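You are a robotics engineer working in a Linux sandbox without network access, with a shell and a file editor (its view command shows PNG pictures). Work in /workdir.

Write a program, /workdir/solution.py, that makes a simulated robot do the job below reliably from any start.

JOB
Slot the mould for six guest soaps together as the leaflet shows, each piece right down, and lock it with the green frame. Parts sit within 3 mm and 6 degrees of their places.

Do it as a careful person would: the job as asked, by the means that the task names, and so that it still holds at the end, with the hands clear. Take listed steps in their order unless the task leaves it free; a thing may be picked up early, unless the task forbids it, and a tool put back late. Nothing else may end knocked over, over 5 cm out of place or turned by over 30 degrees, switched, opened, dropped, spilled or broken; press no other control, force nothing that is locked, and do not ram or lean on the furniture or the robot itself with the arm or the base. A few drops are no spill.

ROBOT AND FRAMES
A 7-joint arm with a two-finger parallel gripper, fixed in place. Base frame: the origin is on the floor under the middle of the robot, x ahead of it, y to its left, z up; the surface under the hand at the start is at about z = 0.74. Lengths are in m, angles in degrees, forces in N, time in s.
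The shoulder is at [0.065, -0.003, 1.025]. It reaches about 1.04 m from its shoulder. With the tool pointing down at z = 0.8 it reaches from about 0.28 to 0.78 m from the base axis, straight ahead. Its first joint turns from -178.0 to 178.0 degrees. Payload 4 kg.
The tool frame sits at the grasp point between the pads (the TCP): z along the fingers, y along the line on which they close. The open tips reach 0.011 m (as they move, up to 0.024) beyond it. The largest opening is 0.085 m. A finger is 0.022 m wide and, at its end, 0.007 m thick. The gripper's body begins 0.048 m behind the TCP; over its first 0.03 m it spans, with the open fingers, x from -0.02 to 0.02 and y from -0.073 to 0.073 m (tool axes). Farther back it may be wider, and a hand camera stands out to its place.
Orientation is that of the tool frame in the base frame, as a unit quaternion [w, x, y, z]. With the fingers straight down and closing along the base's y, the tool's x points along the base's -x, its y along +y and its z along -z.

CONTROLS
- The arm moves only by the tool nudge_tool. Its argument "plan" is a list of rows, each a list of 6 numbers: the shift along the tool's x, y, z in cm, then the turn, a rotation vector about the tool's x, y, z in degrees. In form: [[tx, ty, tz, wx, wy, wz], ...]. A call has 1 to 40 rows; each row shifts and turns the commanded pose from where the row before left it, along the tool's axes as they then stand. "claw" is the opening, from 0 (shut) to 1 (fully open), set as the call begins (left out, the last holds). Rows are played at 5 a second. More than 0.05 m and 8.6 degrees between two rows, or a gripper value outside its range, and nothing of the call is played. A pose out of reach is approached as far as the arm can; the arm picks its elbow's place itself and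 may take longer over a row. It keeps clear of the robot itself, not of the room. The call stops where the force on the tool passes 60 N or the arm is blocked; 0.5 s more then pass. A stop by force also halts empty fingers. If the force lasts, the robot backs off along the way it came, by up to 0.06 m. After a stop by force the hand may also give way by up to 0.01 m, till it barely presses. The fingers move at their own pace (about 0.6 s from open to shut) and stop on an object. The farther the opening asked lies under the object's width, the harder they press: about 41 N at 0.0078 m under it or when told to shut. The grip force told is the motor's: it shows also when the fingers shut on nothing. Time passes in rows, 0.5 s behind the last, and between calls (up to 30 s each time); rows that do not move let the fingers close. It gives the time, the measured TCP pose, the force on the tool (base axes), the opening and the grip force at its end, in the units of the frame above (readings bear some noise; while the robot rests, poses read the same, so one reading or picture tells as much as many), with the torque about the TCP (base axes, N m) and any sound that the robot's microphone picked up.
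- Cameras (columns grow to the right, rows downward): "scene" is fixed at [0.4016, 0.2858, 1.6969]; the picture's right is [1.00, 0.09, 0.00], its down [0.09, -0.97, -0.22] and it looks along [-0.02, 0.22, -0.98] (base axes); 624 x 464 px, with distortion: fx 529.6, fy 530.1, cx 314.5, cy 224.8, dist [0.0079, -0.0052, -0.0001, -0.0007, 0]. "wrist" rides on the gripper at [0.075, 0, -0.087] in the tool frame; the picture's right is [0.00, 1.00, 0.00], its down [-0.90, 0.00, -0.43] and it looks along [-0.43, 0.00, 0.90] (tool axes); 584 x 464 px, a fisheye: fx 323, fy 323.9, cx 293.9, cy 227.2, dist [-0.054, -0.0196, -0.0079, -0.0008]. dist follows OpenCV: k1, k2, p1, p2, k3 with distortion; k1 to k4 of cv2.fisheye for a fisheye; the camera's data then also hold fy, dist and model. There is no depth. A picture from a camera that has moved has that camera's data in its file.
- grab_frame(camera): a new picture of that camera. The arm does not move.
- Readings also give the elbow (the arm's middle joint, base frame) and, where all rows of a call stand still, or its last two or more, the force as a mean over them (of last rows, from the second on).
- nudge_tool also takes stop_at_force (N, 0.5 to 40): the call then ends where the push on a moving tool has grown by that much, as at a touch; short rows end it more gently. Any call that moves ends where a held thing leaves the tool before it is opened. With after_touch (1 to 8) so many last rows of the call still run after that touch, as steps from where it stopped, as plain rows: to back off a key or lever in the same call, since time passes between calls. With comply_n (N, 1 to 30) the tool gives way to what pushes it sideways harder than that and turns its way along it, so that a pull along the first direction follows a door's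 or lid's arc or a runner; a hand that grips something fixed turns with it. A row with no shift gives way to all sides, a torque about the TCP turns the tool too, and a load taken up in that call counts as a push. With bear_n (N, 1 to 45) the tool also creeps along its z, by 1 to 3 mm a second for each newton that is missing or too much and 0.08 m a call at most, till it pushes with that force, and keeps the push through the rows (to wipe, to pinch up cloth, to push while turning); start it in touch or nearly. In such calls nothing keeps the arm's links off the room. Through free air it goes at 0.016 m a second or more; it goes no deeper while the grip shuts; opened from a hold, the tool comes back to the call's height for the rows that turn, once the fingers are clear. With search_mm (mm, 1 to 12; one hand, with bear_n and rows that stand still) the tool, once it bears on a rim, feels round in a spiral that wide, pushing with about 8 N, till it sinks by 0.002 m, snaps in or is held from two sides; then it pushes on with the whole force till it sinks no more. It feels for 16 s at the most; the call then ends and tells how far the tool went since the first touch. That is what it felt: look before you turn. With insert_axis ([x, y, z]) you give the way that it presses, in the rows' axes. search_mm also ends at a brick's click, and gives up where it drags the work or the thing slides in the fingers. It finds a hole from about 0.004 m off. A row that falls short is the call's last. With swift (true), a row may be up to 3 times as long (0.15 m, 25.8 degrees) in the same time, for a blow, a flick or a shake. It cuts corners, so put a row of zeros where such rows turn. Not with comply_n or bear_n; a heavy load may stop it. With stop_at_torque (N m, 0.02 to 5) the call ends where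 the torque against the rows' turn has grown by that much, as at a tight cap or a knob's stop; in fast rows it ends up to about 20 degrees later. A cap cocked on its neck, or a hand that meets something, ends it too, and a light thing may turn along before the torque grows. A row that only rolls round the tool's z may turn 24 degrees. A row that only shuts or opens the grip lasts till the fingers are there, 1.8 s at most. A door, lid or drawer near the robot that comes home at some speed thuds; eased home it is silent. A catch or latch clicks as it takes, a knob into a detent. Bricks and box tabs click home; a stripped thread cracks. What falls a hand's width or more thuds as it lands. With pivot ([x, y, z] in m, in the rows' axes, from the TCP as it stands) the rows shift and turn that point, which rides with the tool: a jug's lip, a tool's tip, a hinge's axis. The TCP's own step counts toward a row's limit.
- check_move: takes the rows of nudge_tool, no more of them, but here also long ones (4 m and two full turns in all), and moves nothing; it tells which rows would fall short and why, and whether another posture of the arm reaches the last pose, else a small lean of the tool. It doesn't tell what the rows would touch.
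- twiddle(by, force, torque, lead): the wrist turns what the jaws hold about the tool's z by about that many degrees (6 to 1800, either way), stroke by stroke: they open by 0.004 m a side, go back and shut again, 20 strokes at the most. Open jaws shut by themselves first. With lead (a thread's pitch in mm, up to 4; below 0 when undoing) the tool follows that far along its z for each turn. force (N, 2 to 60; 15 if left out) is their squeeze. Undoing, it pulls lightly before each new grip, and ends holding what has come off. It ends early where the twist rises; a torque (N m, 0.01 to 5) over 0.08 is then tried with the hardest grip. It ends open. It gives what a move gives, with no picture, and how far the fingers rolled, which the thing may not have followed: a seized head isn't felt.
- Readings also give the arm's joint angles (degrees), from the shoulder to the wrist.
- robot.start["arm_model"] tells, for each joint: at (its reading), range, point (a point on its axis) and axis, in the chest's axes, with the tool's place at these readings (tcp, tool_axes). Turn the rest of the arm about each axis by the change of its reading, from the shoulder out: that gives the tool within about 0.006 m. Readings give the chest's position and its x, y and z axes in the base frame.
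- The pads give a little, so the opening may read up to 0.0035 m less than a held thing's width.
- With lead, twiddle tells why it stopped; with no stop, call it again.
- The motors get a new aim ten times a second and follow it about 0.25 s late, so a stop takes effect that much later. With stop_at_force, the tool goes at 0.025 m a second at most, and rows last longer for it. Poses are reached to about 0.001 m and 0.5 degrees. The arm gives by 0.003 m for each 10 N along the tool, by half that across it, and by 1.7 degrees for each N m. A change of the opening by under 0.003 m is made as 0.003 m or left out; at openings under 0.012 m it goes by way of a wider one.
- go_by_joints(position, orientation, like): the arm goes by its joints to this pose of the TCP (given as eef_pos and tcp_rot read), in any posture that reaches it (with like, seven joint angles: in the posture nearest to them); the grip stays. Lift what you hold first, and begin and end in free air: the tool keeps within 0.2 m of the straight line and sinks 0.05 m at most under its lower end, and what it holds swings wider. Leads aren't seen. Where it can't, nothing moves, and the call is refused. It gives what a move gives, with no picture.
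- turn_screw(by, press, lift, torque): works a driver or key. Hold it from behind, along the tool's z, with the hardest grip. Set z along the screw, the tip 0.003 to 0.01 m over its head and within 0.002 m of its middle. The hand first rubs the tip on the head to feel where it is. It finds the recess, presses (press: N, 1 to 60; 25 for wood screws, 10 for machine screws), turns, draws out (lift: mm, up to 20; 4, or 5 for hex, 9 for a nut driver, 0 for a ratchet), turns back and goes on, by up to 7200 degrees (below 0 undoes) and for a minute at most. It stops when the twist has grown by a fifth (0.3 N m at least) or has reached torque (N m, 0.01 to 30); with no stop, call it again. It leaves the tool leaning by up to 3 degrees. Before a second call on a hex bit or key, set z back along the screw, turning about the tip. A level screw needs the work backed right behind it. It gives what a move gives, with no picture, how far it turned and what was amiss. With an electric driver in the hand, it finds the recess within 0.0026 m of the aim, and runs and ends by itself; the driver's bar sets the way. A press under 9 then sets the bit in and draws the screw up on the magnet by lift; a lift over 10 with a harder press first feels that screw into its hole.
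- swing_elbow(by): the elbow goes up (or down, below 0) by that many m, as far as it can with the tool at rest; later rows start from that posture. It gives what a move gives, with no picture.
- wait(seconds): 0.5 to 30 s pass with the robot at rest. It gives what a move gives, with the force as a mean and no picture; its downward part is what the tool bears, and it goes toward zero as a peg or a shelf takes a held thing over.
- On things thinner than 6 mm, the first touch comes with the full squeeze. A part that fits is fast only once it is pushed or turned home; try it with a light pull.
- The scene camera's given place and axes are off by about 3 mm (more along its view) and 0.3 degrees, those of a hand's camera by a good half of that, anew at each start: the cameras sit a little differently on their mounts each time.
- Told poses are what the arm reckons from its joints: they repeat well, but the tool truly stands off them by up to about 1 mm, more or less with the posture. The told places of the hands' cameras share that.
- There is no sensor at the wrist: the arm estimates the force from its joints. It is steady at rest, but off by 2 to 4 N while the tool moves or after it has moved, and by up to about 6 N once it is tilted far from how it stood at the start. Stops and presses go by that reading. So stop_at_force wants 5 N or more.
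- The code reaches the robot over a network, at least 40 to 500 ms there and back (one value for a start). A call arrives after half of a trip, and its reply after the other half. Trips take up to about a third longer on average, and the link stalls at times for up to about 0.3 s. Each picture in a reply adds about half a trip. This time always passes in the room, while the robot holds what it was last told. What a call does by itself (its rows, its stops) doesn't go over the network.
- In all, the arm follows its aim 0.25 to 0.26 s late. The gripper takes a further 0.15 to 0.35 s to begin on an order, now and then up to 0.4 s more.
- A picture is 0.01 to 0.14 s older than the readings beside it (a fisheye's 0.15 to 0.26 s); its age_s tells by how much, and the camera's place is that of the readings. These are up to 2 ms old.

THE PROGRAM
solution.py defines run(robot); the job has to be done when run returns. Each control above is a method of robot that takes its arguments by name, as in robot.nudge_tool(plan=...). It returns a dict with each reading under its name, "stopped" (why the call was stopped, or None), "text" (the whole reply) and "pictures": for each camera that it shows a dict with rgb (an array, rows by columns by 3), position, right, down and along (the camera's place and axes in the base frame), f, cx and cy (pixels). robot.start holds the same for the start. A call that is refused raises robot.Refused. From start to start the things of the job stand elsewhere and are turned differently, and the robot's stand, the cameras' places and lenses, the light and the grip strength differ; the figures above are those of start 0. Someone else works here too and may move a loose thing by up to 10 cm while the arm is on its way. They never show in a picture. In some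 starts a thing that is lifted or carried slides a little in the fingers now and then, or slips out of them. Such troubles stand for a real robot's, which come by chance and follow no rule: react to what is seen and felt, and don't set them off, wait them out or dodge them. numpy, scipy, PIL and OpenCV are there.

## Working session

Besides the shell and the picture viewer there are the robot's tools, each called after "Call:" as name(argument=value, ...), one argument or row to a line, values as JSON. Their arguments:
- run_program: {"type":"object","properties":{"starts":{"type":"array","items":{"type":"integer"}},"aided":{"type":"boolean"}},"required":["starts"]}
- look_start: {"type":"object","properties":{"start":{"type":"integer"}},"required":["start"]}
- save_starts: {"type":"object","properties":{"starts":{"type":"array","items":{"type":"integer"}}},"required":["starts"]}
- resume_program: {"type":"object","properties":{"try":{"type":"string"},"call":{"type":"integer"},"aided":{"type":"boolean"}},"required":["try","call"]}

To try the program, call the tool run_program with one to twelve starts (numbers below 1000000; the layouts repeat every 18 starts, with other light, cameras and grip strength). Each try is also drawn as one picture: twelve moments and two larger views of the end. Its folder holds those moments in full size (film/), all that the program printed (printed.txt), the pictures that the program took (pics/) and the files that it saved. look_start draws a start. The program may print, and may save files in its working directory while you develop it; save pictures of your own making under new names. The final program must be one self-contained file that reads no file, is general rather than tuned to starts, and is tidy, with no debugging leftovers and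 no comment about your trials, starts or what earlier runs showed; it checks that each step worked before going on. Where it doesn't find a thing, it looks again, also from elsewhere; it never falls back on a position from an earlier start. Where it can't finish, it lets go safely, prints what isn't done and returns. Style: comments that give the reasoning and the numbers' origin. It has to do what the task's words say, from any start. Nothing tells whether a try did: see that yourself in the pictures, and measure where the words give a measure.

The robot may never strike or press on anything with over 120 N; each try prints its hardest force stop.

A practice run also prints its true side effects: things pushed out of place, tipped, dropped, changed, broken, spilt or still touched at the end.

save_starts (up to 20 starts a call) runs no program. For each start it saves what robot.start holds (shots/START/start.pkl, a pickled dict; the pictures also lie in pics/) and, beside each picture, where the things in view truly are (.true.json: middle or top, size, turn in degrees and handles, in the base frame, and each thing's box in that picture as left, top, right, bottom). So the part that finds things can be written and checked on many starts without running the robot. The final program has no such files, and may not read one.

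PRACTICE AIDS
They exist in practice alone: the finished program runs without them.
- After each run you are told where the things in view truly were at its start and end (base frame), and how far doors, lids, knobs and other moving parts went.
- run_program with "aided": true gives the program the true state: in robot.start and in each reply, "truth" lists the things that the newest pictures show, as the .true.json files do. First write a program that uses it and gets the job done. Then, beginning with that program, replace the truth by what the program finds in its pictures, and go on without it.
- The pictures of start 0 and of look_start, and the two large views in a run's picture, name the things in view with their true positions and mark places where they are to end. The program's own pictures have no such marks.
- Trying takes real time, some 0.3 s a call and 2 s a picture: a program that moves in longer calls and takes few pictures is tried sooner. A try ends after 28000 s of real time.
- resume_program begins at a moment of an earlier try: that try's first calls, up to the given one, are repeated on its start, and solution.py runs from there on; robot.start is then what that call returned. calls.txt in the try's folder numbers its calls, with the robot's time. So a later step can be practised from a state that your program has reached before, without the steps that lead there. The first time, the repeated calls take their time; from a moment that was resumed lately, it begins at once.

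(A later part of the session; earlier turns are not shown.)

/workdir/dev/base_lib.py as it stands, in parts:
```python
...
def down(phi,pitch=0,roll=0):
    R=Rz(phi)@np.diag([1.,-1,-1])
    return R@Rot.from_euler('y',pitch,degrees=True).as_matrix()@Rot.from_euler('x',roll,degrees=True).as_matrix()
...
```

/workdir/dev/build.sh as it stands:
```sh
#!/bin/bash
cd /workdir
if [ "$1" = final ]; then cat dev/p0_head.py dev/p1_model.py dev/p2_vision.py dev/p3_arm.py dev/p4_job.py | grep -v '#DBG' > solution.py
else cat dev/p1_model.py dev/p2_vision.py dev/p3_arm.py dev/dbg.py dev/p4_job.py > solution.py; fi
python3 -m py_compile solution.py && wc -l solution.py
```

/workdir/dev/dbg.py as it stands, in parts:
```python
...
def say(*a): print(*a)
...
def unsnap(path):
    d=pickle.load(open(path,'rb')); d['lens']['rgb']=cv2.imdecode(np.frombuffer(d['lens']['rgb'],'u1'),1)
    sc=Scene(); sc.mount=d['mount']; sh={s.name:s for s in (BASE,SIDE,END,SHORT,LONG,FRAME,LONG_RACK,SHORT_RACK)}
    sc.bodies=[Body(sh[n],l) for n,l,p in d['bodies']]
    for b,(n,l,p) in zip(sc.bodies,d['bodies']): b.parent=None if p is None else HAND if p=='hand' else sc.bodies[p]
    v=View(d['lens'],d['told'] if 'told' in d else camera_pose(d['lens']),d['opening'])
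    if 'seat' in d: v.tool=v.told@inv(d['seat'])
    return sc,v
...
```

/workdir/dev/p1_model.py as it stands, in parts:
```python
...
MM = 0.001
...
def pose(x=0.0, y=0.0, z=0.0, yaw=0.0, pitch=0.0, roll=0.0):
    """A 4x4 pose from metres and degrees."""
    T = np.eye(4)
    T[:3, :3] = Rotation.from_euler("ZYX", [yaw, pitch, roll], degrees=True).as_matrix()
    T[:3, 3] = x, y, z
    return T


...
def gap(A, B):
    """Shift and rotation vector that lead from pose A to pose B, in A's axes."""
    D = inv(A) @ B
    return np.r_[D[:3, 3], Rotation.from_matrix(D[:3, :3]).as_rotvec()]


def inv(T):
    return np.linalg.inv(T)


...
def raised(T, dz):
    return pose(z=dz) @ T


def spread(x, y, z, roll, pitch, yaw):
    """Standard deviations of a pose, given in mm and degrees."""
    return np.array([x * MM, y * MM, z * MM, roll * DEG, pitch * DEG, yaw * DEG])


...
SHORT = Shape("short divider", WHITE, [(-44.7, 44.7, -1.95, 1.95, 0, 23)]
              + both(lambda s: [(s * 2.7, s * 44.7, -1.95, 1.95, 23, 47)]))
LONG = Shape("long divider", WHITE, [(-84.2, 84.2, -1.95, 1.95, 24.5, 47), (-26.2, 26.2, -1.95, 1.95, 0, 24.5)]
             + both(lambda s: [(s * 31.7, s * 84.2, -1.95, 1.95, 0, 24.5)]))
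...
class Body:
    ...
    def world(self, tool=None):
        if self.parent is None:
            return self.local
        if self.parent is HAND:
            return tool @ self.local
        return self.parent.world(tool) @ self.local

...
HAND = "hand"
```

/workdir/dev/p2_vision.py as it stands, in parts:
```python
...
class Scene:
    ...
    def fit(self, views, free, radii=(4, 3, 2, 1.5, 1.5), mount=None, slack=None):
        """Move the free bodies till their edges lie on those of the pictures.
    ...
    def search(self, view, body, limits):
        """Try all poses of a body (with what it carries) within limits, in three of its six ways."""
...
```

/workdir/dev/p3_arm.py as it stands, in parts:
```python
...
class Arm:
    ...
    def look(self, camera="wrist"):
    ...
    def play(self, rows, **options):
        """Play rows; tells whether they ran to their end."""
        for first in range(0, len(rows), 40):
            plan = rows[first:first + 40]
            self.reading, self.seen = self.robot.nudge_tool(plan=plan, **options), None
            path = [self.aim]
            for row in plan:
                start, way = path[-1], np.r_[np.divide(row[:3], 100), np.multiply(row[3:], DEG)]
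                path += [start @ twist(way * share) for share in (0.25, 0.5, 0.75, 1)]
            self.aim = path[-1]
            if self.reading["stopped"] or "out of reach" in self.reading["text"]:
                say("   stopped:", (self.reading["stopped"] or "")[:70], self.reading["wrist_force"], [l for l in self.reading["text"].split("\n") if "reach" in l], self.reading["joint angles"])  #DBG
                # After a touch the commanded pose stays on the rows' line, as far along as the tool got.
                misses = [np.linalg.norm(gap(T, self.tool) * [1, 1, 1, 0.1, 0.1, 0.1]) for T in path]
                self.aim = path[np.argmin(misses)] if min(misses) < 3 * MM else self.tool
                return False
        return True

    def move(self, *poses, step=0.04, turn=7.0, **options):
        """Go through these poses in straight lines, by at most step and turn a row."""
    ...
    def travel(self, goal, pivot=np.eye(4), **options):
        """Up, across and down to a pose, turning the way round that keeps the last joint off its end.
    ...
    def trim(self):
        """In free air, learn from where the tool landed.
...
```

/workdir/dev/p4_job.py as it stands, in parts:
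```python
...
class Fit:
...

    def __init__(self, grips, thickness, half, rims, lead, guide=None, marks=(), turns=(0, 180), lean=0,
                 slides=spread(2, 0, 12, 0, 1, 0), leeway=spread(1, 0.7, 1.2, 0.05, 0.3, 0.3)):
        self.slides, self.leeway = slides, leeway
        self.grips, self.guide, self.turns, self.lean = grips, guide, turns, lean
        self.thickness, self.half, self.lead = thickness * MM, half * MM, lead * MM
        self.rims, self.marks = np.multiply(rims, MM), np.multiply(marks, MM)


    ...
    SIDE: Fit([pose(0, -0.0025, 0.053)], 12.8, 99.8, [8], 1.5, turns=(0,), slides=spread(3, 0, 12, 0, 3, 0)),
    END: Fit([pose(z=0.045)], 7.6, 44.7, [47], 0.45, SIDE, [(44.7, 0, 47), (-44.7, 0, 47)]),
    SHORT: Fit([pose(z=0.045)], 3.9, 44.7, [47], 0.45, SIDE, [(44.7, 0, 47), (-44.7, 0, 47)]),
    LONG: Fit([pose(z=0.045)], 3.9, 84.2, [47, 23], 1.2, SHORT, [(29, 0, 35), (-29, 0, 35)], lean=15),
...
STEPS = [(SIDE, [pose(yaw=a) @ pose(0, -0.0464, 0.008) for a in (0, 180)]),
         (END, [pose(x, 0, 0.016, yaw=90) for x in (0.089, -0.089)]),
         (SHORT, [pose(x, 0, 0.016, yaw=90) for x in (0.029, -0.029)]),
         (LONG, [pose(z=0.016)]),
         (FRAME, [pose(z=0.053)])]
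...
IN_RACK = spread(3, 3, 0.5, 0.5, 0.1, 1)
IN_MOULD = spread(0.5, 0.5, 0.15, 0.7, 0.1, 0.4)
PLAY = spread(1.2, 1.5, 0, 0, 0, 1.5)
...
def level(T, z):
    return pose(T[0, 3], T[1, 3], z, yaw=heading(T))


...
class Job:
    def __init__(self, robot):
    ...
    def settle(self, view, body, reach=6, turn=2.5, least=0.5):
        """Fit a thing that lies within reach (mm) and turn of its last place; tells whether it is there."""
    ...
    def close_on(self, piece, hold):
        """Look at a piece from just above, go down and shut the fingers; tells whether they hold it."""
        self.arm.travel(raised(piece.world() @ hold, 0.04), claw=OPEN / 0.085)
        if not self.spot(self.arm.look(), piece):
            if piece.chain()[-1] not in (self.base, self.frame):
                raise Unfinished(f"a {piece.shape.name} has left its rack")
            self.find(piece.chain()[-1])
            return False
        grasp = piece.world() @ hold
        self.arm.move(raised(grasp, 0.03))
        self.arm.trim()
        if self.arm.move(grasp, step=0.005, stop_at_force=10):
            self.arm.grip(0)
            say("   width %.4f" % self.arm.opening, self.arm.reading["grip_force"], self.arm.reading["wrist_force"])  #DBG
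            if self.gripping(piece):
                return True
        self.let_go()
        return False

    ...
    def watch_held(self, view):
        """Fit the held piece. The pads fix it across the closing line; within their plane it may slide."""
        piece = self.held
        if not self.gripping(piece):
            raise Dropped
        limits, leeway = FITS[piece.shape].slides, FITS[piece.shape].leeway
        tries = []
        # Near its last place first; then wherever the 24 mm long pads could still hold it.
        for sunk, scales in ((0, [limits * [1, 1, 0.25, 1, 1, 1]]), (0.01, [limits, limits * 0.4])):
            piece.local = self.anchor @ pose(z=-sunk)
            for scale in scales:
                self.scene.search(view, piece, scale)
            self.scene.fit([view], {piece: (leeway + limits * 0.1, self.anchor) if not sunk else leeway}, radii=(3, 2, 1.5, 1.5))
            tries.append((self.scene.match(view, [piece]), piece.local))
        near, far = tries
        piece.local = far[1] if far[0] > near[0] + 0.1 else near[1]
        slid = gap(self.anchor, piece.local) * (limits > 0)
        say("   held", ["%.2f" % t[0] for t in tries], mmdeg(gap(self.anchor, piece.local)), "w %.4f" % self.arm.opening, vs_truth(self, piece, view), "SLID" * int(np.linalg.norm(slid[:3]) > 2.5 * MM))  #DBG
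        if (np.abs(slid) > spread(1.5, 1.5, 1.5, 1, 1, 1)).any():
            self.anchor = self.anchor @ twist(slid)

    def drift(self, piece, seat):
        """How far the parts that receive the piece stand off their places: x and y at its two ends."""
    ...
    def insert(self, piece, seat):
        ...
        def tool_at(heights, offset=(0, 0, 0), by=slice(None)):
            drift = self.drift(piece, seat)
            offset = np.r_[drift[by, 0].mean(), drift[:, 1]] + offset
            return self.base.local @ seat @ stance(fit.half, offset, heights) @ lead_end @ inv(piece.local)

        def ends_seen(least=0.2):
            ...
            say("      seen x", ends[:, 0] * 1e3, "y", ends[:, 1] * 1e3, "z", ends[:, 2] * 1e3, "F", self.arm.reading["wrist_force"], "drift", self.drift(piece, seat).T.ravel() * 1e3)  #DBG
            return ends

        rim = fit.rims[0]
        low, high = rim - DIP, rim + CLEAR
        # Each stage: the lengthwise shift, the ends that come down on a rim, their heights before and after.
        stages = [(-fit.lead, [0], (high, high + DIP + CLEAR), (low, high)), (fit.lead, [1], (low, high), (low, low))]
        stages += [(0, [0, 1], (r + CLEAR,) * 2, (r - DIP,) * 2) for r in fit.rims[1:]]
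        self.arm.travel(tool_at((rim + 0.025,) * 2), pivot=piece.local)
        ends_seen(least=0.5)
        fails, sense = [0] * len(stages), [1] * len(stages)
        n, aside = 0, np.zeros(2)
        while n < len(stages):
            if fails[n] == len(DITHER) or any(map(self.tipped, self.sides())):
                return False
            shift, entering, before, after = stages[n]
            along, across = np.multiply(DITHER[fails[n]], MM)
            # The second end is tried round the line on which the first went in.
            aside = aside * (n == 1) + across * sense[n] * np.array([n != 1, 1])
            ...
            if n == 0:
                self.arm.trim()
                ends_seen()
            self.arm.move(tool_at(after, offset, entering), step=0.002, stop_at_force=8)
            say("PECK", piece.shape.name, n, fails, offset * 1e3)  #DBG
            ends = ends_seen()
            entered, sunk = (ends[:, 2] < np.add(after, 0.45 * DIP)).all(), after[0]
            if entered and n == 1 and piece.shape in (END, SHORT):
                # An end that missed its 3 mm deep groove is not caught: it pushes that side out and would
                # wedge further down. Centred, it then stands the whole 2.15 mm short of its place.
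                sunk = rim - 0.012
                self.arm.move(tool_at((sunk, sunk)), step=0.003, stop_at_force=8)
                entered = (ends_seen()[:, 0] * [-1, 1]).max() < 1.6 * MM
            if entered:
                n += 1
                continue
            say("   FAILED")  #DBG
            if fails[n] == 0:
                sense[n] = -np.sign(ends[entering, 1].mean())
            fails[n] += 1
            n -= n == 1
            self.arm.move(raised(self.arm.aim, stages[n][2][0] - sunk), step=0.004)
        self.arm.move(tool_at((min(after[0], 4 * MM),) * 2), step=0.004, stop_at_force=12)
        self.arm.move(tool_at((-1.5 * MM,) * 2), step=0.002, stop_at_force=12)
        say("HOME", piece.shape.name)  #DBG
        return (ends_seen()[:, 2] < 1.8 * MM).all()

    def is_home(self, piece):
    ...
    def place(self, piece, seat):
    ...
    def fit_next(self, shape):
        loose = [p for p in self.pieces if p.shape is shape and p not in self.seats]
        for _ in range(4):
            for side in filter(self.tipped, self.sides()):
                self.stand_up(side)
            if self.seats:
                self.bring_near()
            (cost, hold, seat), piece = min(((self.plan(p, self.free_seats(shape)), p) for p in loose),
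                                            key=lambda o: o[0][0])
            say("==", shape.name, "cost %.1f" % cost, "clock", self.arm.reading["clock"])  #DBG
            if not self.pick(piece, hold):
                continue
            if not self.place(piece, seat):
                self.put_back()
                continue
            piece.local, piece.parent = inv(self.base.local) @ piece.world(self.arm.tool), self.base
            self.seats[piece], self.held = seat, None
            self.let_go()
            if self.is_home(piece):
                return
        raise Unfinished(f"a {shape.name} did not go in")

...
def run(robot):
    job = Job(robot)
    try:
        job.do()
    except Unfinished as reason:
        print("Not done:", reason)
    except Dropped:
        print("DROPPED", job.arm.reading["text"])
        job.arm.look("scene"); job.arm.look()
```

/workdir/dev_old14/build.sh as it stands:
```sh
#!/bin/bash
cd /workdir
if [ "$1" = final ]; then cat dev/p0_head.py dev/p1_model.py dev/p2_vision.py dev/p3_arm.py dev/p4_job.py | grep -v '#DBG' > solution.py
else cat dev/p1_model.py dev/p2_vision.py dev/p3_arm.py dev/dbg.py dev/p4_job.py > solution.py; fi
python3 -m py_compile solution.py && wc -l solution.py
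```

View /workdir/pics/a.png

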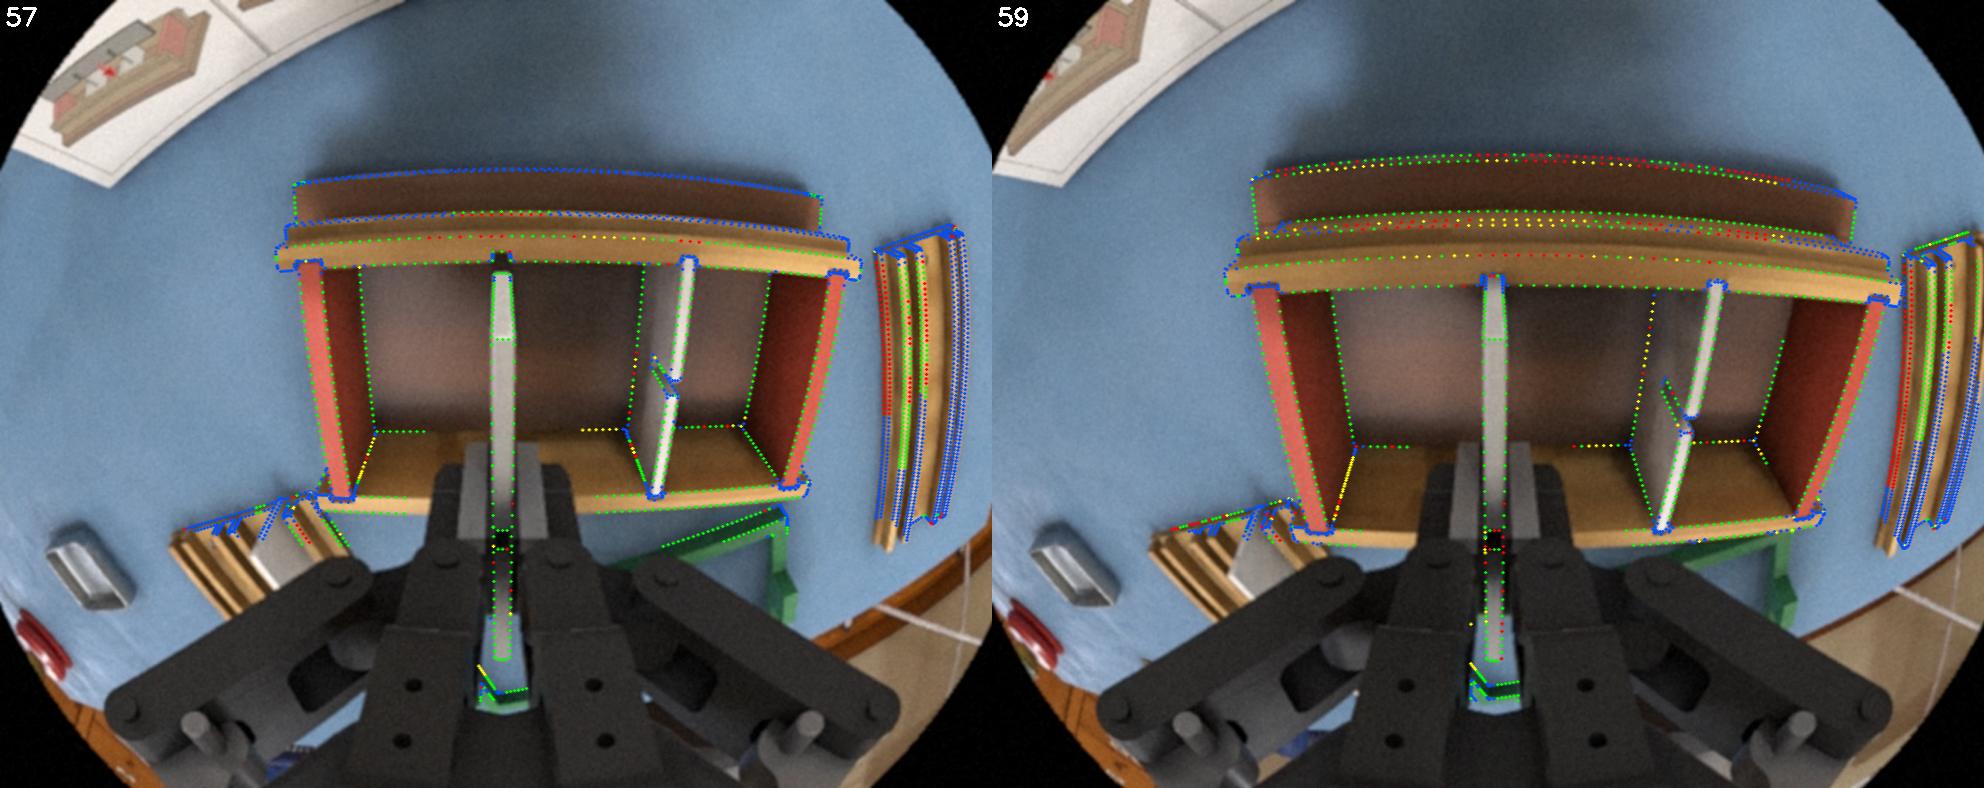

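```bash
cd /workdir; ls -la --time-style=full-iso runs/017_start4 | head -12; ls -la --time-style=full-iso runs/017_start4/pics | sed -n '4,8p;$p'; tail -5 runs/017_start4/calls.txt | cut -c1-200; head -12 runs/017_start4/calls.txt | cut -c1-160; du -sh runs; df -h /workdir | tail -1; grep -h "SLID" runs/01[4-7]*/printed.txt | cut -c1-170
```

```text
total 33492
drwxr-xr-x  4 agent agent    4096 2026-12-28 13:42:41.168628519 +0000 .
drwxr-xr-x 24 agent agent    4096 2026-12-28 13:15:55.944563675 +0000 ..
-rw-r--r--  1 agent agent    6232 1970-01-01 00:00:00.000000000 +0000 calls.txt
drwxr-xr-x  2 agent agent    4096 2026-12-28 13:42:41.124628517 +0000 film
-rw-r--r--  1 agent agent 1403676 1970-01-01 00:00:00.000000000 +0000 film.png
drwxr-xr-x  2 agent agent    4096 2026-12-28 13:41:57.608576336 +0000 pics
-rw-r--r--  1 agent agent   18826 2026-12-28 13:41:59.709462942 +0000 printed.txt
-rw-r--r--  1 agent agent  382685 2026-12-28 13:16:31.168974702 +0000 snap001.pkl
-rw-r--r--  1 agent agent  379274 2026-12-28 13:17:12.524314112 +0000 snap002.pkl
-rw-r--r--  1 agent agent  383050 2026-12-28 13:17:32.241702741 +0000 snap003.pkl
-rw-r--r--  1 agent agent  398319 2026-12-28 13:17:55.762509793 +0000 snap004.pkl
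-rw-r--r-- 1 agent agent    277 1970-01-01 00:00:00.000000000 +0000 000_scene.json
-rw-r--r-- 1 agent agent 386449 1970-01-01 00:00:00.000000000 +0000 000_scene.png
-rw-r--r-- 1 agent agent    271 1970-01-01 00:00:00.000000000 +0000 000_wrist.json
-rw-r--r-- 1 agent agent 395805 1970-01-01 00:00:00.000000000 +0000 000_wrist.png
-rw-r--r-- 1 agent agent    277 1970-01-01 00:00:00.000000000 +0000 004_scene.json
-rw-r--r-- 1 agent agent 370055 1970-01-01 00:00:00.000000000 +0000 338_wrist.png
296 405.6 s grab_frame
297 407.3 s nudge_tool
298 408.4 s wait
299 408.6 s grab_frame
300 411.9 s nudge_tool
1 1.8 s go_by_joints
2 3.4 s nudge_tool
3 4.5 s wait
4 4.6 s grab_frame
5 11.2 s nudge_tool
6 12.3 s wait
7 12.4 s grab_frame
8 16.7 s nudge_tool
9 17.8 s wait
10 17.9 s grab_frame
11 22.0 s nudge_tool
12 23.1 s wait
847M	runs
/dev/vda        252G  2.6G   79G   4% /
   SLID? 0.26 0.86 [ 1.09  0.02 -0.44 -0.01  0.05  0.01]
   SLID? 0.54 0.52 [-0.22  0.01  0.25  0.    1.18  0.01]
   SLID? 0.52 0.53 [-0.11 -0.03  0.16 -0.    0.79 -0.07]
   SLID? 0.42 0.63 [-7.26 -0.02  4.61  0.   -4.47 -0.01]
   SLID? 0.45 0.56 [ 1.29  0.   -0.43 -0.   -1.3  -0.01]
   SLID? 0.47 0.57 [ 1.26 -0.   -0.48  0.   -1.25 -0.01]
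   SLID? 0.51 0.60 [ 0.39  0.    0.5   0.   -0.5  -0.02]
   SLID? 0.50 0.64 [ 2.13 -0.   -0.69  0.   -2.14 -0.02]
   SLID? 0.51 0.60 [ 0.17 -0.01  1.47  0.   -0.43 -0.04]
   SLID? 0.50 0.54 [ 2.    0.04 -0.45 -0.   -2.04  0.08]
   SLID? 0.49 0.53 [-0.11 -0.    1.59  0.   -0.15 -0.05]
   SLID? 0.50 0.52 [ 1.24 -0.    0.53  0.   -1.37 -0.02]
   held ['0.54', '0.90', '0.90'] [ 0.01  0.09 -6.34 -0.03 -0.25  0.14] w 0.0128 T:[-2.2 -1.   0.3] tilt 0 SLID
   held ['0.68', '0.87', '0.86'] [ 0.2   0.09 -4.27 -0.03 -0.21  0.1 ] w 0.0128 T:[ 1.   0.1 -0.5] tilt 1 SLID
   held ['0.67', '0.72', '0.72'] [ 0.45 -0.03 -6.88 -0.   -0.38  0.04] w 0.0080 T:[-0.5  1.6  0. ] tilt 0 SLID
   held ['0.68', '0.73'] [ 1.52 -0.62 -2.   -0.    0.43 -0.08] w 0.0081 T:[-1.2 -1.   1.8] tilt 2 SLID
```

```bash
cd /workdir; cat > dev/t10.py <<'EOF'
import sys,time,cProfile,pstats
for f in ('p1_model','p2_vision','p3_arm','dbg','p4_job'): exec(open(f'/workdir/dev/{f}.py').read())
snap=lambda *a:None
def job_from(path):
    sc,v=unsnap(path)
    j=Job.__new__(Job); j.scene=sc; b=sc.bodies; j.base=b[0]; j.racks=b[1:3]; j.pieces=b[3:]; j.frame=b[-1]; j.seats={}; j.held=None
    for p in j.pieces:
        if p.parent is j.base:
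            cands=[s@pose(yaw=a) for k,ss in STEPS if k is p.shape for s in ss for a in (0,180)]
            j.seats[p]=min(cands,key=lambda s:np.linalg.norm(gap(s,p.local)*[1,1,1,.1,.1,.1]))
        if p.parent is HAND: j.held=p; j.anchor=p.local
    class A: opening=v.opening
    j.arm=A()
    return j,v
if __name__=='__main__':
    j,v=job_from('/workdir/runs/017_start5/snap059.pkl')
    pr=cProfile.Profile(); t=time.process_time(); w=time.time(); pr.enable()
    j.watch_held(v); j.settle(v,j.base,4,1.5,0.2)
    pr.disable(); print(time.process_time()-t,time.time()-w)
    pstats.Stats(pr).sort_stats('cumtime').print_stats(14)
EOF
python3 dev/t10.py | cut -c1-150; env | grep -i thread
```

```text
   held ['0.90', '0.71'] [ 0.33  0.   -0.28 -0.   -0.21 -0.01] w 0.0040  
   settle base match 0.82 moved [-0.01  0.    0.13  0.06 -0.03 -0.  ]
1.3215298659999999 0.9826226234436035
         157056 function calls (156179 primitive calls) in 0.983 seconds

   Ordered by: cumulative time
   List reduced from 265 to 14 due to restriction <14>

   ncalls  tottime  percall  cumtime  percall filename:lineno(function)
        1    0.000    0.000    0.811    0.811 <string>:127(settle)
        4    0.011    0.003    0.604    0.151 <string>:193(fit)
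       23    0.040    0.002    0.575    0.025 <string>:171(outlines)
       73    0.041    0.001    0.418    0.006 <string>:156(visible)
        4    0.035    0.009    0.233    0.058 <string>:258(search)
       63    0.063    0.001    0.220    0.003 <string>:78(edges)
     1752    0.116    0.000    0.207    0.000 <string>:66(hidden)
        1    0.000    0.000    0.171    0.171 <string>:359(watch_held)
       54    0.012    0.000    0.163    0.003 <string>:94(nearest_edges)
        5    0.001    0.000    0.137    0.027 <string>:242(match)
     8509    0.135    0.000    0.135    0.000 {method 'reduce' of 'numpy.ufunc' objects}
       73    0.025    0.000    0.096    0.001 <string>:111(__init__)
      189    0.089    0.000    0.089    0.000 {remap}
     1444    0.004    0.000    0.073    0.000 <string>:35(inv)
```

```bash
cd /workdir; cp -r dev dev_old17; python3 - <<'EOF'
import re
p='/workdir/dev/p4_job.py'; s=open(p).read()
def rep(a,b):
    global s
    assert s.count(a)==1,(s.count(a),a); s=s.replace(a,b)
rep('''    def __init__(self, grips, thickness, half, rims, lead, guide=None, marks=(), turns=(0, 180), lean=0,
                 slides=spread(2, 0, 12, 0, 1, 0), leeway=spread(1, 0.7, 1.2, 0.05, 0.3, 0.3)):
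        self.slides, self.leeway = slides, leeway
''','''    def __init__(self, grips, thickness, half, rims, lead, guide=None, marks=(), turns=(0, 180), lean=0,
                 release=-1.5, slides=spread(2, 0, 12, 0, 1, 0), leeway=spread(0.25, 0.7, 1.2, 0.05, 0.3, 0.3)):
        self.slides, self.leeway, self.release = slides, leeway, release * MM
''')
rep('''[(44.7, 0, 47), (-44.7, 0, 47)]),
    SHORT''','''[(44.7, 0, 47), (-44.7, 0, 47)], release=7),
    SHORT''')
rep('''[(44.7, 0, 47), (-44.7, 0, 47)]),
    LONG''','''[(44.7, 0, 47), (-44.7, 0, 47)], release=7),
    LONG''')
rep('''IN_MOULD = spread(0.5, 0.5, 0.15, 0.7, 0.1, 0.4)''','''IN_MOULD = spread(0.3, 0.5, 0.15, 0.7, 0.1, 0.4)''')
rep('''        for sunk, scales in ((0, [limits * [1, 1, 0.25, 1, 1, 1]]), (0.01, [limits, limits * 0.4])):
            piece.local = self.anchor @ pose(z=-sunk)
            for scale in scales:
                self.scene.search(view, piece, scale)
            self.scene.fit([view], {piece: (leeway + limits * 0.1, self.anchor) if not sunk else leeway}, radii=(3, 2, 1.5, 1.5))
''','''        for sunk, scales, loose in ((0, [[0, 0, 0.25, 0, 0, 0]], 0), (0.01, [1, 0.4], [0.15, 0.15, 1, 1, 1, 1])):
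            piece.local = self.anchor @ pose(z=-sunk)
            for scale in scales:
                self.scene.search(view, piece, limits * scale)
            self.scene.fit([view], {piece: (leeway + limits * loose, self.anchor)}, radii=(3, 2, 1.5, 1.5))
''')
rep('''            drift = self.drift(piece, seat)
            offset = np.r_[drift[by, 0].mean(), drift[:, 1]] + offset
''','''            offset = np.r_[rest[by].mean(), self.drift(piece, seat)[:, 1]] + offset
''')
rep('''        self.arm.travel(tool_at((rim + 0.025,) * 2), pivot=piece.local)
        ends_seen(least=0.5)
''','''        rest = self.drift(piece, seat)[:, 0]
        self.arm.travel(tool_at((rim + 0.025,) * 2), pivot=piece.local)
        ends_seen(least=0.5)
''')
rep('''                self.arm.trim()
                ends_seen()
''','''                self.arm.trim()
                ends_seen()
                rest = self.drift(piece, seat)[:, 0]
''')
rep('''                # An end that missed its 3 mm deep groove is not caught: it pushes that side out and would
                # wedge further down. Centred, it then stands the whole 2.15 mm short of its place.
                sunk = rim - 0.012
                self.arm.move(tool_at((sunk, sunk)), step=0.003, stop_at_force=8)
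                entered = (ends_seen()[:, 0] * [-1, 1]).max() < 1.6 * MM
''','''                # An end that missed its groove is not caught: it pushes the light side out by the 2.15 mm
                # that it should reach into the groove, and would tip it further down.
                sunk = rim - 0.012
                self.arm.move(tool_at((sunk, sunk)), step=0.003, stop_at_force=8)
                ends_seen()
                say("      pushed", (self.drift(piece, seat)[:, 0] - rest) * [1e3, -1e3])  #DBG
                entered = ((self.drift(piece, seat)[:, 0] - rest) * [1, -1]).max() < 1.2 * MM
''')
rep('''        self.arm.move(tool_at((min(after[0], 4 * MM),) * 2), step=0.004, stop_at_force=12)
        self.arm.move(tool_at((-1.5 * MM,) * 2), step=0.002, stop_at_force=12)
        say("HOME", piece.shape.name)  #DBG
        return (ends_seen()[:, 2] < 1.8 * MM).all()
''','''        self.arm.move(tool_at((min(after[0], fit.release + 5 * MM),) * 2), step=0.004, stop_at_force=12)
        self.arm.move(tool_at((fit.release,) * 2), step=0.002, stop_at_force=12)
        say("HOME", piece.shape.name)  #DBG
        return (ends_seen()[:, 2] < max(fit.release, 0) + 1.8 * MM).all()
''')
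rep('''            piece.local, piece.parent = inv(self.base.local) @ piece.world(self.arm.tool), self.base
''','''            piece.local, piece.parent = inv(self.base.local) @ piece.world(self.arm.tool), self.base
            piece.local = level(piece.local, seat[2, 3])
''')
rep('''        print("DROPPED", job.arm.reading["text"])
        job.arm.look("scene"); job.arm.look()
''','''        print("DROPPED", job.arm.reading["text"])
        snap(job, job.arm.look(), "drop"); job.arm.look("scene")
        job.arm.move(raised(job.arm.aim, 0.08)); snap(job, job.arm.look(), "drop")
''')
open(p,'w').write(s)
p='/workdir/dev/p3_arm.py'; s=open(p).read()
rep('''            path = [self.aim]
''','''            if self.reading.get("sound") or "heard" in self.reading["text"]: say("   SOUND", self.reading.get("sound"), [l for l in self.reading["text"].split("\\n") if "heard" in l or "sound" in l])  #DBG
            path = [self.aim]
''')
open(p,'w').write(s)
EOF
dev/build.sh; python3 dev/t10.py | head -3
```

```text
1251 solution.py
   held ['0.90', '0.90'] [ 0.07  0.   -0.06 -0.   -0.06 -0.  ] w 0.0040  
   settle base match 0.83 moved [-0.02  0.    0.13  0.05 -0.03  0.  ]
1.2619888119999998 0.9383883476257324
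```

Call:
run_program(
  starts=[0,1,8,12],
  aided=true,
)

```text
start 0: the program ran to its end; ended at 460 s after 340 calls; force stops 0; side effects: none; picture: runs/018_start0/film.png
truly, at the start (base frame, m): mould base middle [0.506, 0.533, 0.748], turned -31.0 degrees; mould side middle [0.253, 0.652, 0.773], turned -135.0 degrees; mould side middle [0.284, 0.621, 0.773], turned -135.0 degrees; mould end middle [0.52, 0.299, 0.769], turned -45.0 degrees; mould end middle [0.607, 0.385, 0.769], turned -45.0 degrees; short divider middle [0.553, 0.266, 0.769], turned -45.0 degrees; short divider middle [0.639, 0.352, 0.769], turned -45.0 degrees; long divider middle [0.317, 0.588, 0.77], turned 45.0 degrees; clamping frame middle [0.383, 0.394, 0.757], turned -42.0 degrees
truly, at the end (base frame, m): mould base middle [0.488, 0.508, 0.748], turned -32.0 degrees; mould side middle [0.513, 0.549, 0.775], turned 148.0 degrees; mould side middle [0.462, 0.466, 0.775], turned -32.0 degrees; mould end middle [0.564, 0.461, 0.779], turned -32.0 degrees; mould end middle [0.412, 0.555, 0.779], turned -32.0 degrees; short divider middle [0.463, 0.523, 0.779], turned -32.0 degrees; short divider middle [0.513, 0.493, 0.779], turned -32.0 degrees; long divider middle [0.487, 0.508, 0.779], turned -31.0 degrees; clamping frame middle [0.487, 0.509, 0.81], turned -32.0 degrees; leaflet middle [0.7, 0.679, 0.873], turned -54.0 degrees
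 -0.6 ]
HOME long divider
   held ['0.58', '0.51'] [-0.02  0.11  0.21 -0.   -0.05 -0.21] w 0.0039 T:[ 1.7 -0.2 -1.1] tilt 0 
   settle base match 0.90 moved [-0.16 -0.21 -0.19 -0.    0.   -0.03]
      [snap 82]       seen x [1.04 0.76] y [0.42 0.1 ] z [0.51 0.67] F [1.0, 0.9, 5.0] drift [-0.02  0.26 -0.5  -0.33]
   settle base match 0.92 moved [-0.03 -0.25  0.03 -0.02  0.02 -0.25]
      [snap 83] CHECK long divider match ['0.99', '0.99'] [0.55 0.5  0.29 0.2  0.21 0.31] rise 0.6 lean [ 0.52 -0.17] T:[-0.  -0.1 -0.7] tilt 0
      [snap 84]       [snap 85] == frame cost 0.2 clock 414.6
   settle frame match 0.89 moved [ 0.14 -0.19 -0.02 -0.05  0.01  0.01]
      [snap 86]    width 0.0101 40.5 [0.9, -0.5, 1.3]
   held ['0.76', '0.76'] [-0.07  0.01  0.2  -0.4  -0.01 -0.07] w 0.0097 T:[-0.1 -0.2 -0.1] tilt 0 
   settle base match 0.84 moved [-0.2  -0.61  0.22  0.03  0.09  0.12]
      [snap 87]       seen x [-0.58 -0.58] y [-0.92 -1.75] z [34.55 35.36] F [-0.5, 0.0, -0.7] drift [ 0.24  0.24 -0.46 -0.52]
   held ['0.80', '0.80'] [-0.05 -0.11  0.19 -0.63 -0.05 -0.17] w 0.0097 T:[-0.1  0.   0.3] tilt 2 
   settle base match 0.78 moved [ 0.29  0.1  -0.18 -0.05 -0.06 -0.12]
      [snap 88]       seen x [0.78 0.9 ] y [ 0.07 -0.2 ] z [13.37 20.13] F [0.4, -0.9, 0.9] drift [ 0.23  0.23 -0.09 -0.72]
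PECK frame 0 [0, 0] [1.2 0.  0. ]
   held ['0.77', '0.77'] [-0.15 -0.06  0.16 -0.47  0.05 -0.1 ] w 0.0097 T:[-0.3 -0.6 -0.1] tilt 2 
   settle base match 0.79 moved [-0.02  0.31 -0.26  0.02 -0.01  0.02]
      [snap 89]       seen x [1.18 1.36] y [ 0.31 -0.24] z [ 5.23 13.55] F [0.6, 0.6, 0.5] drift [ 0.22  0.22 -0.12 -0.63]
PECK frame 1 [0, 0] [-1.2  0.   0. ]
   held ['0.73', '0.74'] [-0.1  -0.14 -0.05 -0.22  0.15 -0.17] w 0.0097 T:[-0.2  0.1 -0.1] tilt 0 
   settle base match 0.67 moved [ 0.57 -0.07 -0.    0.05  0.02 -0.07]
      [snap 90]       seen x [-0.59 -0.59] y [0.23 1.16] z [4.76 4.14] F [0.2, 0.4, -0.8] drift [-0.02 -0.02  0.02 -0.72]
HOME frame
   held ['0.78', '0.79'] [-0.03 -0.14  0.3  -0.44 -0.06 -0.17] w 0.0097 T:[-0.6  0.3 -0.2] tilt 0 
   settle base match 0.81 moved [-0.51 -0.01  0.11  0.03  0.01  0.03]
      [snap 91]       seen x [-0.74 -0.74] y [0.5 1.1] z [0.07 0.72] F [0.7, 0.2, 3.9] drift [-0.06 -0.06  0.56  0.11]
   settle base match 0.91 moved [ 0.16  0.08  0.18 -0.07 -0.03  0.02]
      [snap 92] CHECK frame match ['0.79', '0.84'] [ 0.67 -0.58 -0.3  -0.26  0.01 -0.  ] rise -0.0 lean [ 0.2  -0.07] T:[0.  0.3 0.2] tilt 0
      [snap 93]       [snap 94]

start 1: the program ran to its end; ended at 505 s after 311 calls; force stops 0; side effects: none; picture: runs/018_start1/film.png
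truly, at the start (base frame, m): mould base middle [0.561, 0.492, 0.748], turned -39.0 degrees; mould side middle [0.289, 0.616, 0.773], turned -135.0 degrees; mould side middle [0.32, 0.585, 0.773], turned -135.0 degrees; mould end middle [0.556, 0.263, 0.769], turned -45.0 degrees; mould end middle [0.642, 0.349, 0.769], turned -45.0 degrees; short divider middle [0.588, 0.231, 0.769], turned -45.0 degrees; short divider middle [0.675, 0.317, 0.769], turned -45.0 degrees; long divider middle [0.353, 0.552, 0.77], turned 45.0 degrees; clamping frame middle [0.395, 0.375, 0.757], turned -55.0 degrees
truly, at the end (base frame, m): mould base middle [0.531, 0.464, 0.748], turned -40.0 degrees; mould side middle [0.563, 0.502, 0.775], turned 140.0 degrees; mould side middle [0.499, 0.426, 0.775], turned -40.0 degrees; mould end middle [0.464, 0.522, 0.779], turned -40.0 degrees; mould end middle [0.6, 0.407, 0.779], turned -40.0 degrees; short divider middle [0.509, 0.483, 0.779], turned -40.0 degrees; short divider middle [0.554, 0.446, 0.779], turned -40.0 degrees; long divider middle [0.532, 0.464, 0.779], turned -40.0 degrees; clamping frame middle [0.532, 0.464, 0.81], turned -40.0 degrees; leaflet middle [0.686, 0.66, 0.873], turned -49.0 degrees
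 divider
   held ['0.82', '0.94'] [ 0.01  0.19  0.34 -0.    0.04 -0.01] w 0.0040 T:[ 0.6 -0.4  0. ] tilt 0 
   settle base match 0.85 moved [-0.14  0.29  0.21  0.04 -0.01 -0.04]
      [snap 74]       seen x [-0.47  0.33] y [0.59 0.95] z [0.53 0.03] F [-0.7, -0.6, 3.7] drift [-0.   -0.79 -1.34  0.29]
   settle base match 0.90 moved [-0.03 -0.2  -0.14 -0.04 -0.03 -0.13]
      [snap 75] CHECK long divider match ['1.00', '1.00'] [ 0.48  0.03  0.44  0.26  0.02 -0.58] rise 0.5 lean [ 0.71 -0.04] T:[ 0.7 -0.5 -0.6] tilt 0
      [snap 76]       [snap 77] == frame cost 0.2 clock 450.1
   settle frame match 0.94 moved [ 0.01  0.37 -0.15 -0.06  0.01  0.1 ]
      [snap 78]    width 0.0101 31.7 [-3.4, -0.5, 2.1]
   held ['0.76', '0.76'] [-0.13  0.58 -0.22 -0.05 -0.05 -0.13] w 0.0097 T:[-0.1 -1.3  0.9] tilt 0 
   settle base match 0.86 moved [ 0.64 -0.51 -0.05  0.04  0.05  0.13]
      [snap 79]       seen x [-0.2  -0.19] y [-2.21 -1.72] z [35.18 35.7 ] F [-1.8, 2.0, 0.9] drift [ 0.21  0.21 -0.16  0.06]
   held ['0.73', '0.71'] [-0.11  0.23  0.29 -0.72 -0.    0.01] w 0.0097 T:[ 0.  -0.9 -0.4] tilt 2 
   settle base match 0.79 moved [ 0.27  0.6   0.23 -0.02 -0.04 -0.15]
      [snap 80]       seen x [0.93 1.09] y [1.15 0.09] z [14.5  22.58] F [-2.1, -0.5, 1.3] drift [ 0.24  0.24 -0.04 -0.1 ]
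PECK frame 0 [0, 0] [1.2 0.  0. ]
   held ['0.77', '0.77'] [-0.15  0.3   0.19 -0.65  0.12  0.07] w 0.0097 T:[-0.6 -0.7 -0.1] tilt 2 
   settle base match 0.81 moved [-0.13 -0.18  0.06  0.06  0.01  0.12]
      [snap 81]       seen x [0.86 1.01] y [-0.11 -0.92] z [ 5.27 13.12] F [-3.0, -1.1, 0.3] drift [ 0.22  0.22 -0.1  -0.03]
PECK frame 1 [0, 0] [-1.2  0.   0. ]
   held ['0.69', '0.69'] [-0.16  0.35 -0.15 -0.74  0.07  0.07] w 0.0097 T:[-0.  -0.1 -0.4] tilt 1 
   settle base match 0.88 moved [-0.03  0.11  0.27 -0.02  0.01  0.12]
      [snap 82]       seen x [-1.19 -1.19] y [-0.53 -0.26] z [4.96 5.43] F [-2.3, 0.2, 0.4] drift [-0.03 -0.03  0.4   0.09]
HOME frame
   held ['0.77', '0.77'] [-0.19  0.34 -0.35 -0.46  0.2  -0.02] w 0.0097 T:[ 0.3 -0.6  0.1] tilt 0 
   settle base match 0.65 moved [ 0.26 -0.05 -0.44  0.06  0.01 -0.11]
      [snap 83]       seen x [0.51 0.51] y [0.31 0.88] z [0.09 0.22] F [-1.1, -0.2, 2.4] drift [-0.21 -0.21  1.02  0.38]
   settle base match 0.91 moved [-0.03  0.13  0.18 -0.07  0.04 -0.08]
      [snap 84] CHECK frame match ['0.82', '0.84'] [-0.46 -0.71 -0.09 -0.12  0.07  0.22] rise 0.2 lean [ 0.36 -0.07] T:[-0.2 -0.4  0.1] tilt 0
      [snap 85]       [snap 86]

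start 8: the program ran to its end; ended at 445 s after 283 calls; force stops 0; side effects: none; picture: runs/018_start8/film.png
truly, at the start (base frame, m): mould base middle [0.507, 0.486, 0.748], turned -130.0 degrees; mould side middle [0.218, 0.616, 0.773], turned -135.0 degrees; mould side middle [0.249, 0.585, 0.773], turned -135.0 degrees; mould end middle [0.485, 0.263, 0.769], turned -45.0 degrees; mould end middle [0.571, 0.35, 0.769], turned -45.0 degrees; short divider middle [0.518, 0.231, 0.769], turned -45.0 degrees; short divider middle [0.604, 0.317, 0.769], turned -45.0 degrees; long divider middle [0.282, 0.552, 0.77], turned 45.0 degrees; clamping frame middle [0.333, 0.357, 0.757], turned -38.0 degrees; new wick middle [0.014, 0.707, 0.756], turned -45.0 degrees
truly, at the end (base frame, m): mould base middle [0.475, 0.455, 0.748], turned -129.0 degrees; mould side middle [0.514, 0.423, 0.775], turned 51.0 degrees; mould side middle [0.436, 0.485, 0.775], turned -129.0 degrees; mould end middle [0.419, 0.385, 0.779], turned 52.0 degrees; mould end middle [0.531, 0.524, 0.78], turned 52.0 degrees; short divider middle [0.493, 0.477, 0.779], turned 52.0 degrees; short divider middle [0.457, 0.432, 0.779], turned 52.0 degrees; long divider middle [0.477, 0.453, 0.801], turned 57.0 degrees; clamping frame middle [0.32, 0.342, 0.757], turned -38.0 degrees; leaflet middle [0.658, 0.679, 0.873], turned -45.0 degrees
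 -0.24  0.16 -0.06  0.08 -0.6 ]
      [snap 64]       seen x [-0.27 -0.03] y [-0.34 -0.16] z [48.79 56.9 ] F [-1.3, 0.9, 0.2] drift [-0.17 -0.03  0.5  -0.79]
PECK short divider 0 [0, 0] [-0.45  0.    0.  ]
   held ['0.86', '0.84'] [-0.01  0.22  0.25 -0.01 -0.02  0.17] w 0.0040 T:[-0.1 -0.5 -0.4] tilt 5 
   settle base match 0.84 moved [-0.23  0.11 -0.2   0.05 -0.05  0.12]
      [snap 65]       seen x [-0.33  0.04] y [-0.06 -0.22] z [42.48 51.29] F [0.0, -1.2, 0.3] drift [-0.21 -0.13  0.34 -0.54]
PECK short divider 1 [0, 0] [0.45 0.   0.  ]
   held ['0.83', '0.81'] [ 0.04  0.24 -0.41 -0.01  0.12  0.18] w 0.0040 T:[-1.1 -0.5  0.2] tilt 0 
   settle base match 0.83 moved [ 0.02  0.38 -0.04 -0.01 -0.01  0.11]
      [snap 66]       seen x [0.15 0.6 ] y [0.59 0.32] z [41.22 41.18] F [-0.1, 0.5, -0.4] drift [-0.12 -0.56  0.44 -0.31]
   held ['0.70', '0.72'] [-0.    0.23  0.07 -0.01 -0.07  0.16] w 0.0040 T:[-0.4 -0.2  0. ] tilt 0 
   settle base match 0.87 moved [ 0.24 -0.62 -0.26 -0.01 -0.06  0.24]
      [snap 67]       seen x [0.22 0.53] y [0.13 0.19] z [35.55 35.82] F [-0.1, -0.8, -0.1] drift [ 0.34  0.03  0.53 -0.13]
      pushed [ 0.51 -0.06]
HOME short divider
   held ['0.84', '0.84'] [-0.04  0.22 -0.15 -0.    0.03  0.11] w 0.0040 T:[-0.9 -0.3  0.6] tilt 0 
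   settle base match 0.84 moved [ 0.07  0.14 -0.19  0.05 -0.04 -0.  ]
      [snap 68]       seen x [-0.28 -0.06] y [0.02 0.07] z [6.27 6.44] F [0.3, 0.7, 0.1] drift [ 0.23  0.02  0.56 -0.01]
   settle base match 0.89 moved [-0.47  0.35  0.28  0.02  0.02  0.01]
      [snap 69] CHECK short divider match ['0.94', '1.00'] [ 0.69 -0.75  0.13 -0.57 -0.38  0.18] rise 0.4 lean [0.07 0.55] T:[-0.6 -0.6 -0.4] tilt 0
      [snap 70]       [snap 71] == long divider cost 0.4 clock 418.8
   spot long divider match 1.00 [-0.    0.12 -0.05  0.29  0.02  0.05] T:[ 1.  -0.2  0.3] tilt 0
      [snap 72]    width 0.0040 38.9 [-0.6, 0.6, 0.4]
   stopped: stopped in row 12: the held thing left the tool; the commanded pose is [-0.8, -0.6, 0.0] [] [52.2, 65.7, 19.3, 29.9, -15.3, 100.5, 8.9]
DROPPED clock: 438.6
eef_pos: [0.4768, 0.4549, 0.8717]
tcp_rot: [0.056, 0.894, 0.43, -0.117]
wrist_force: [-0.8, -0.7, 0.0]
mean force: [-0.83, -0.67, 0.02]
wrist_torque: [-0.06, -0.34, 0.19]
width: 0.0
grip_force: 33.6
joint angles: [52.2, 65.7, 19.3, 30.0, -15.3, 100.5, 8.9]
elbow: [0.2999, 0.3001, 1.196]
chest position: [-0.0001, 0.0001, 1.0249]
chest axes: [[1.0, 0.0, 0.0], [0.0, 1.0, 0.0], [0.0, 0.0, 1.0]]
      [snap 73]       [snap 74]

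start 12: the program ran to its end; ended at 595 s after 391 calls; force stops 0; side effects: none; picture: runs/018_start12/film.png
truly, at the start (base frame, m): mould base middle [0.591, 0.466, 0.748], turned -144.0 degrees; mould side middle [0.359, 0.546, 0.773], turned -135.0 degrees; mould side middle [0.39, 0.515, 0.773], turned -135.0 degrees; mould end middle [0.626, 0.193, 0.769], turned -45.0 degrees; mould end middle [0.713, 0.279, 0.769], turned -45.0 degrees; short divider middle [0.659, 0.16, 0.769], turned -45.0 degrees; short divider middle [0.745, 0.246, 0.769], turned -45.0 degrees; long divider middle [0.423, 0.482, 0.77], turned 45.0 degrees; clamping frame middle [0.482, 0.27, 0.757], turned -42.0 degrees; new wick middle [0.155, 0.636, 0.756], turned -45.0 degrees; scrap tray middle [0.304, 0.7, 0.751], turned -45.0 degrees
truly, at the end (base frame, m): mould base middle [0.52, 0.405, 0.748], turned -143.0 degrees; mould side middle [0.549, 0.365, 0.775], turned 37.0 degrees; mould side middle [0.491, 0.444, 0.775], turned -144.0 degrees; mould end middle [0.448, 0.352, 0.779], turned 37.0 degrees; mould end middle [0.591, 0.458, 0.779], turned 37.0 degrees; short divider middle [0.496, 0.387, 0.779], turned 37.0 degrees; short divider middle [0.543, 0.422, 0.779], turned 37.0 degrees; long divider middle [0.519, 0.404, 0.779], turned 36.0 degrees; clamping frame middle [0.52, 0.405, 0.81], turned 37.0 degrees; leaflet middle [0.73, 0.69, 0.873], turned -45.0 degrees; scrap tray middle [0.304, 0.7, 0.751], turned -45.0 degrees
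 settle base match 0.88 moved [-0.64  0.41  0.05  0.06 -0.02  0.04]
      [snap 95]       seen x [1.77 2.49] y [-0.22 -0.96] z [0.9  1.35] F [2.1, 2.6, 4.0] drift [ 0.11 -0.61 -0.96 -0.15]
   settle base match 0.89 moved [ 0.97 -0.34  0.11 -0.11 -0.15  0.47]
      [snap 96] CHECK long divider match ['0.96', '0.89'] [ 1.37  0.47  0.62  0.12 -0.08 -0.61] rise 0.7 lean [-0.12  0.45] T:[-0.4 -0.2 -0.9] tilt 0
      [snap 97]       [snap 98] == frame cost 0.8 clock 543.7
   settle frame match 0.87 moved [-0.13  0.19  0.01  0.04  0.03  0.06]
      [snap 99]    width 0.0101 36.5 [0.0, 1.0, 0.5]
   held ['0.78', '0.75'] [-0.18 -0.08  0.    0.16 -0.04  0.1 ] w 0.0096 T:[ 0.  -0.5  0. ] tilt 0 
   settle base match 0.87 moved [-0.25  0.28  0.52 -0.01  0.04 -0.06]
      [snap 100]       seen x [0.23 0.23] y [0.49 0.88] z [34.43 35.01] F [0.0, 2.5, 0.3] drift [0.41 0.41 0.45 0.35]
   held ['0.79', '0.80'] [-0.13 -0.33  0.37 -0.34 -0.04 -0.06] w 0.0096 T:[0.5 0.1 0.2] tilt 2 
   settle base match 0.76 moved [ 0.09  0.14 -0.05  0.07 -0.04  0.17]
      [snap 101]       seen x [2.2  2.36] y [-1.04 -0.59] z [14.61 22.7 ] F [-0.4, 0.6, -0.5] drift [ 0.26  0.26 -0.22  0.53]
PECK frame 0 [0, 0] [1.2 0.  0. ]
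   held ['0.84', '0.86'] [-0.16 -0.44  0.52 -0.5  -0.07 -0.12] w 0.0096 T:[ 0.3  0.3 -0.2] tilt 2 
   side refit 0.47 [-0.61 -1.   -0.08 -1.01  0.07  0.  ]
   settle base match 0.74 moved [ 0.21 -0.21 -0.06 -0.05 -0.03  0.02]
      [snap 102]       seen x [1.26 1.45] y [-0.2   0.37] z [ 4.68 13.39] F [-0.1, 1.6, 0.2] drift [-0.06 -0.06 -0.34  0.52]
PECK frame 1 [0, 0] [-1.2  0.   0. ]
   held ['0.79', '0.59'] [-0.16 -0.56  0.3  -0.22 -0.16  0.  ] w 0.0096 T:[ 0.5 -0.3 -0.4] tilt 1 
   settle base match 0.79 moved [ 0.08 -0.1   0.07 -0.02  0.05  0.14]
      [snap 103]       seen x [0.11 0.1 ] y [ 0.17 -0.83] z [4.42 4.02] F [1.1, 1.1, -1.4] drift [-0.16 -0.15 -0.43  0.91]
HOME frame
   held ['0.81', '0.69'] [-0.13 -0.6   0.42 -0.17 -0.13  0.02] w 0.0096 T:[ 0.9 -0.  -0.2] tilt 0 
   side refit 0.49 [-0.17  0.95  0.03  1.42  0.01  0.07]
   settle base match 0.87 moved [ 0.02  0.06 -0.02 -0.03 -0.01 -0.11]
      [snap 104]       seen x [-0.19 -0.2 ] y [ 0.63 -0.76] z [-0.13  0.1 ] F [0.0, 1.6, 2.8] drift [-0.25 -0.25 -0.91  0.22]
   settle base match 0.87 moved [ 0.27  0.2  -0.05  0.08  0.06  0.03]
      [snap 105] CHECK frame match ['0.79', '0.87'] [-0.2   0.26 -0.25 -0.05  0.06 -0.05] rise -0.1 lean [-0.02  0.53] T:[ 0.1  0.2 -0.2] tilt 0
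      [snap 106]       [snap 107]
```

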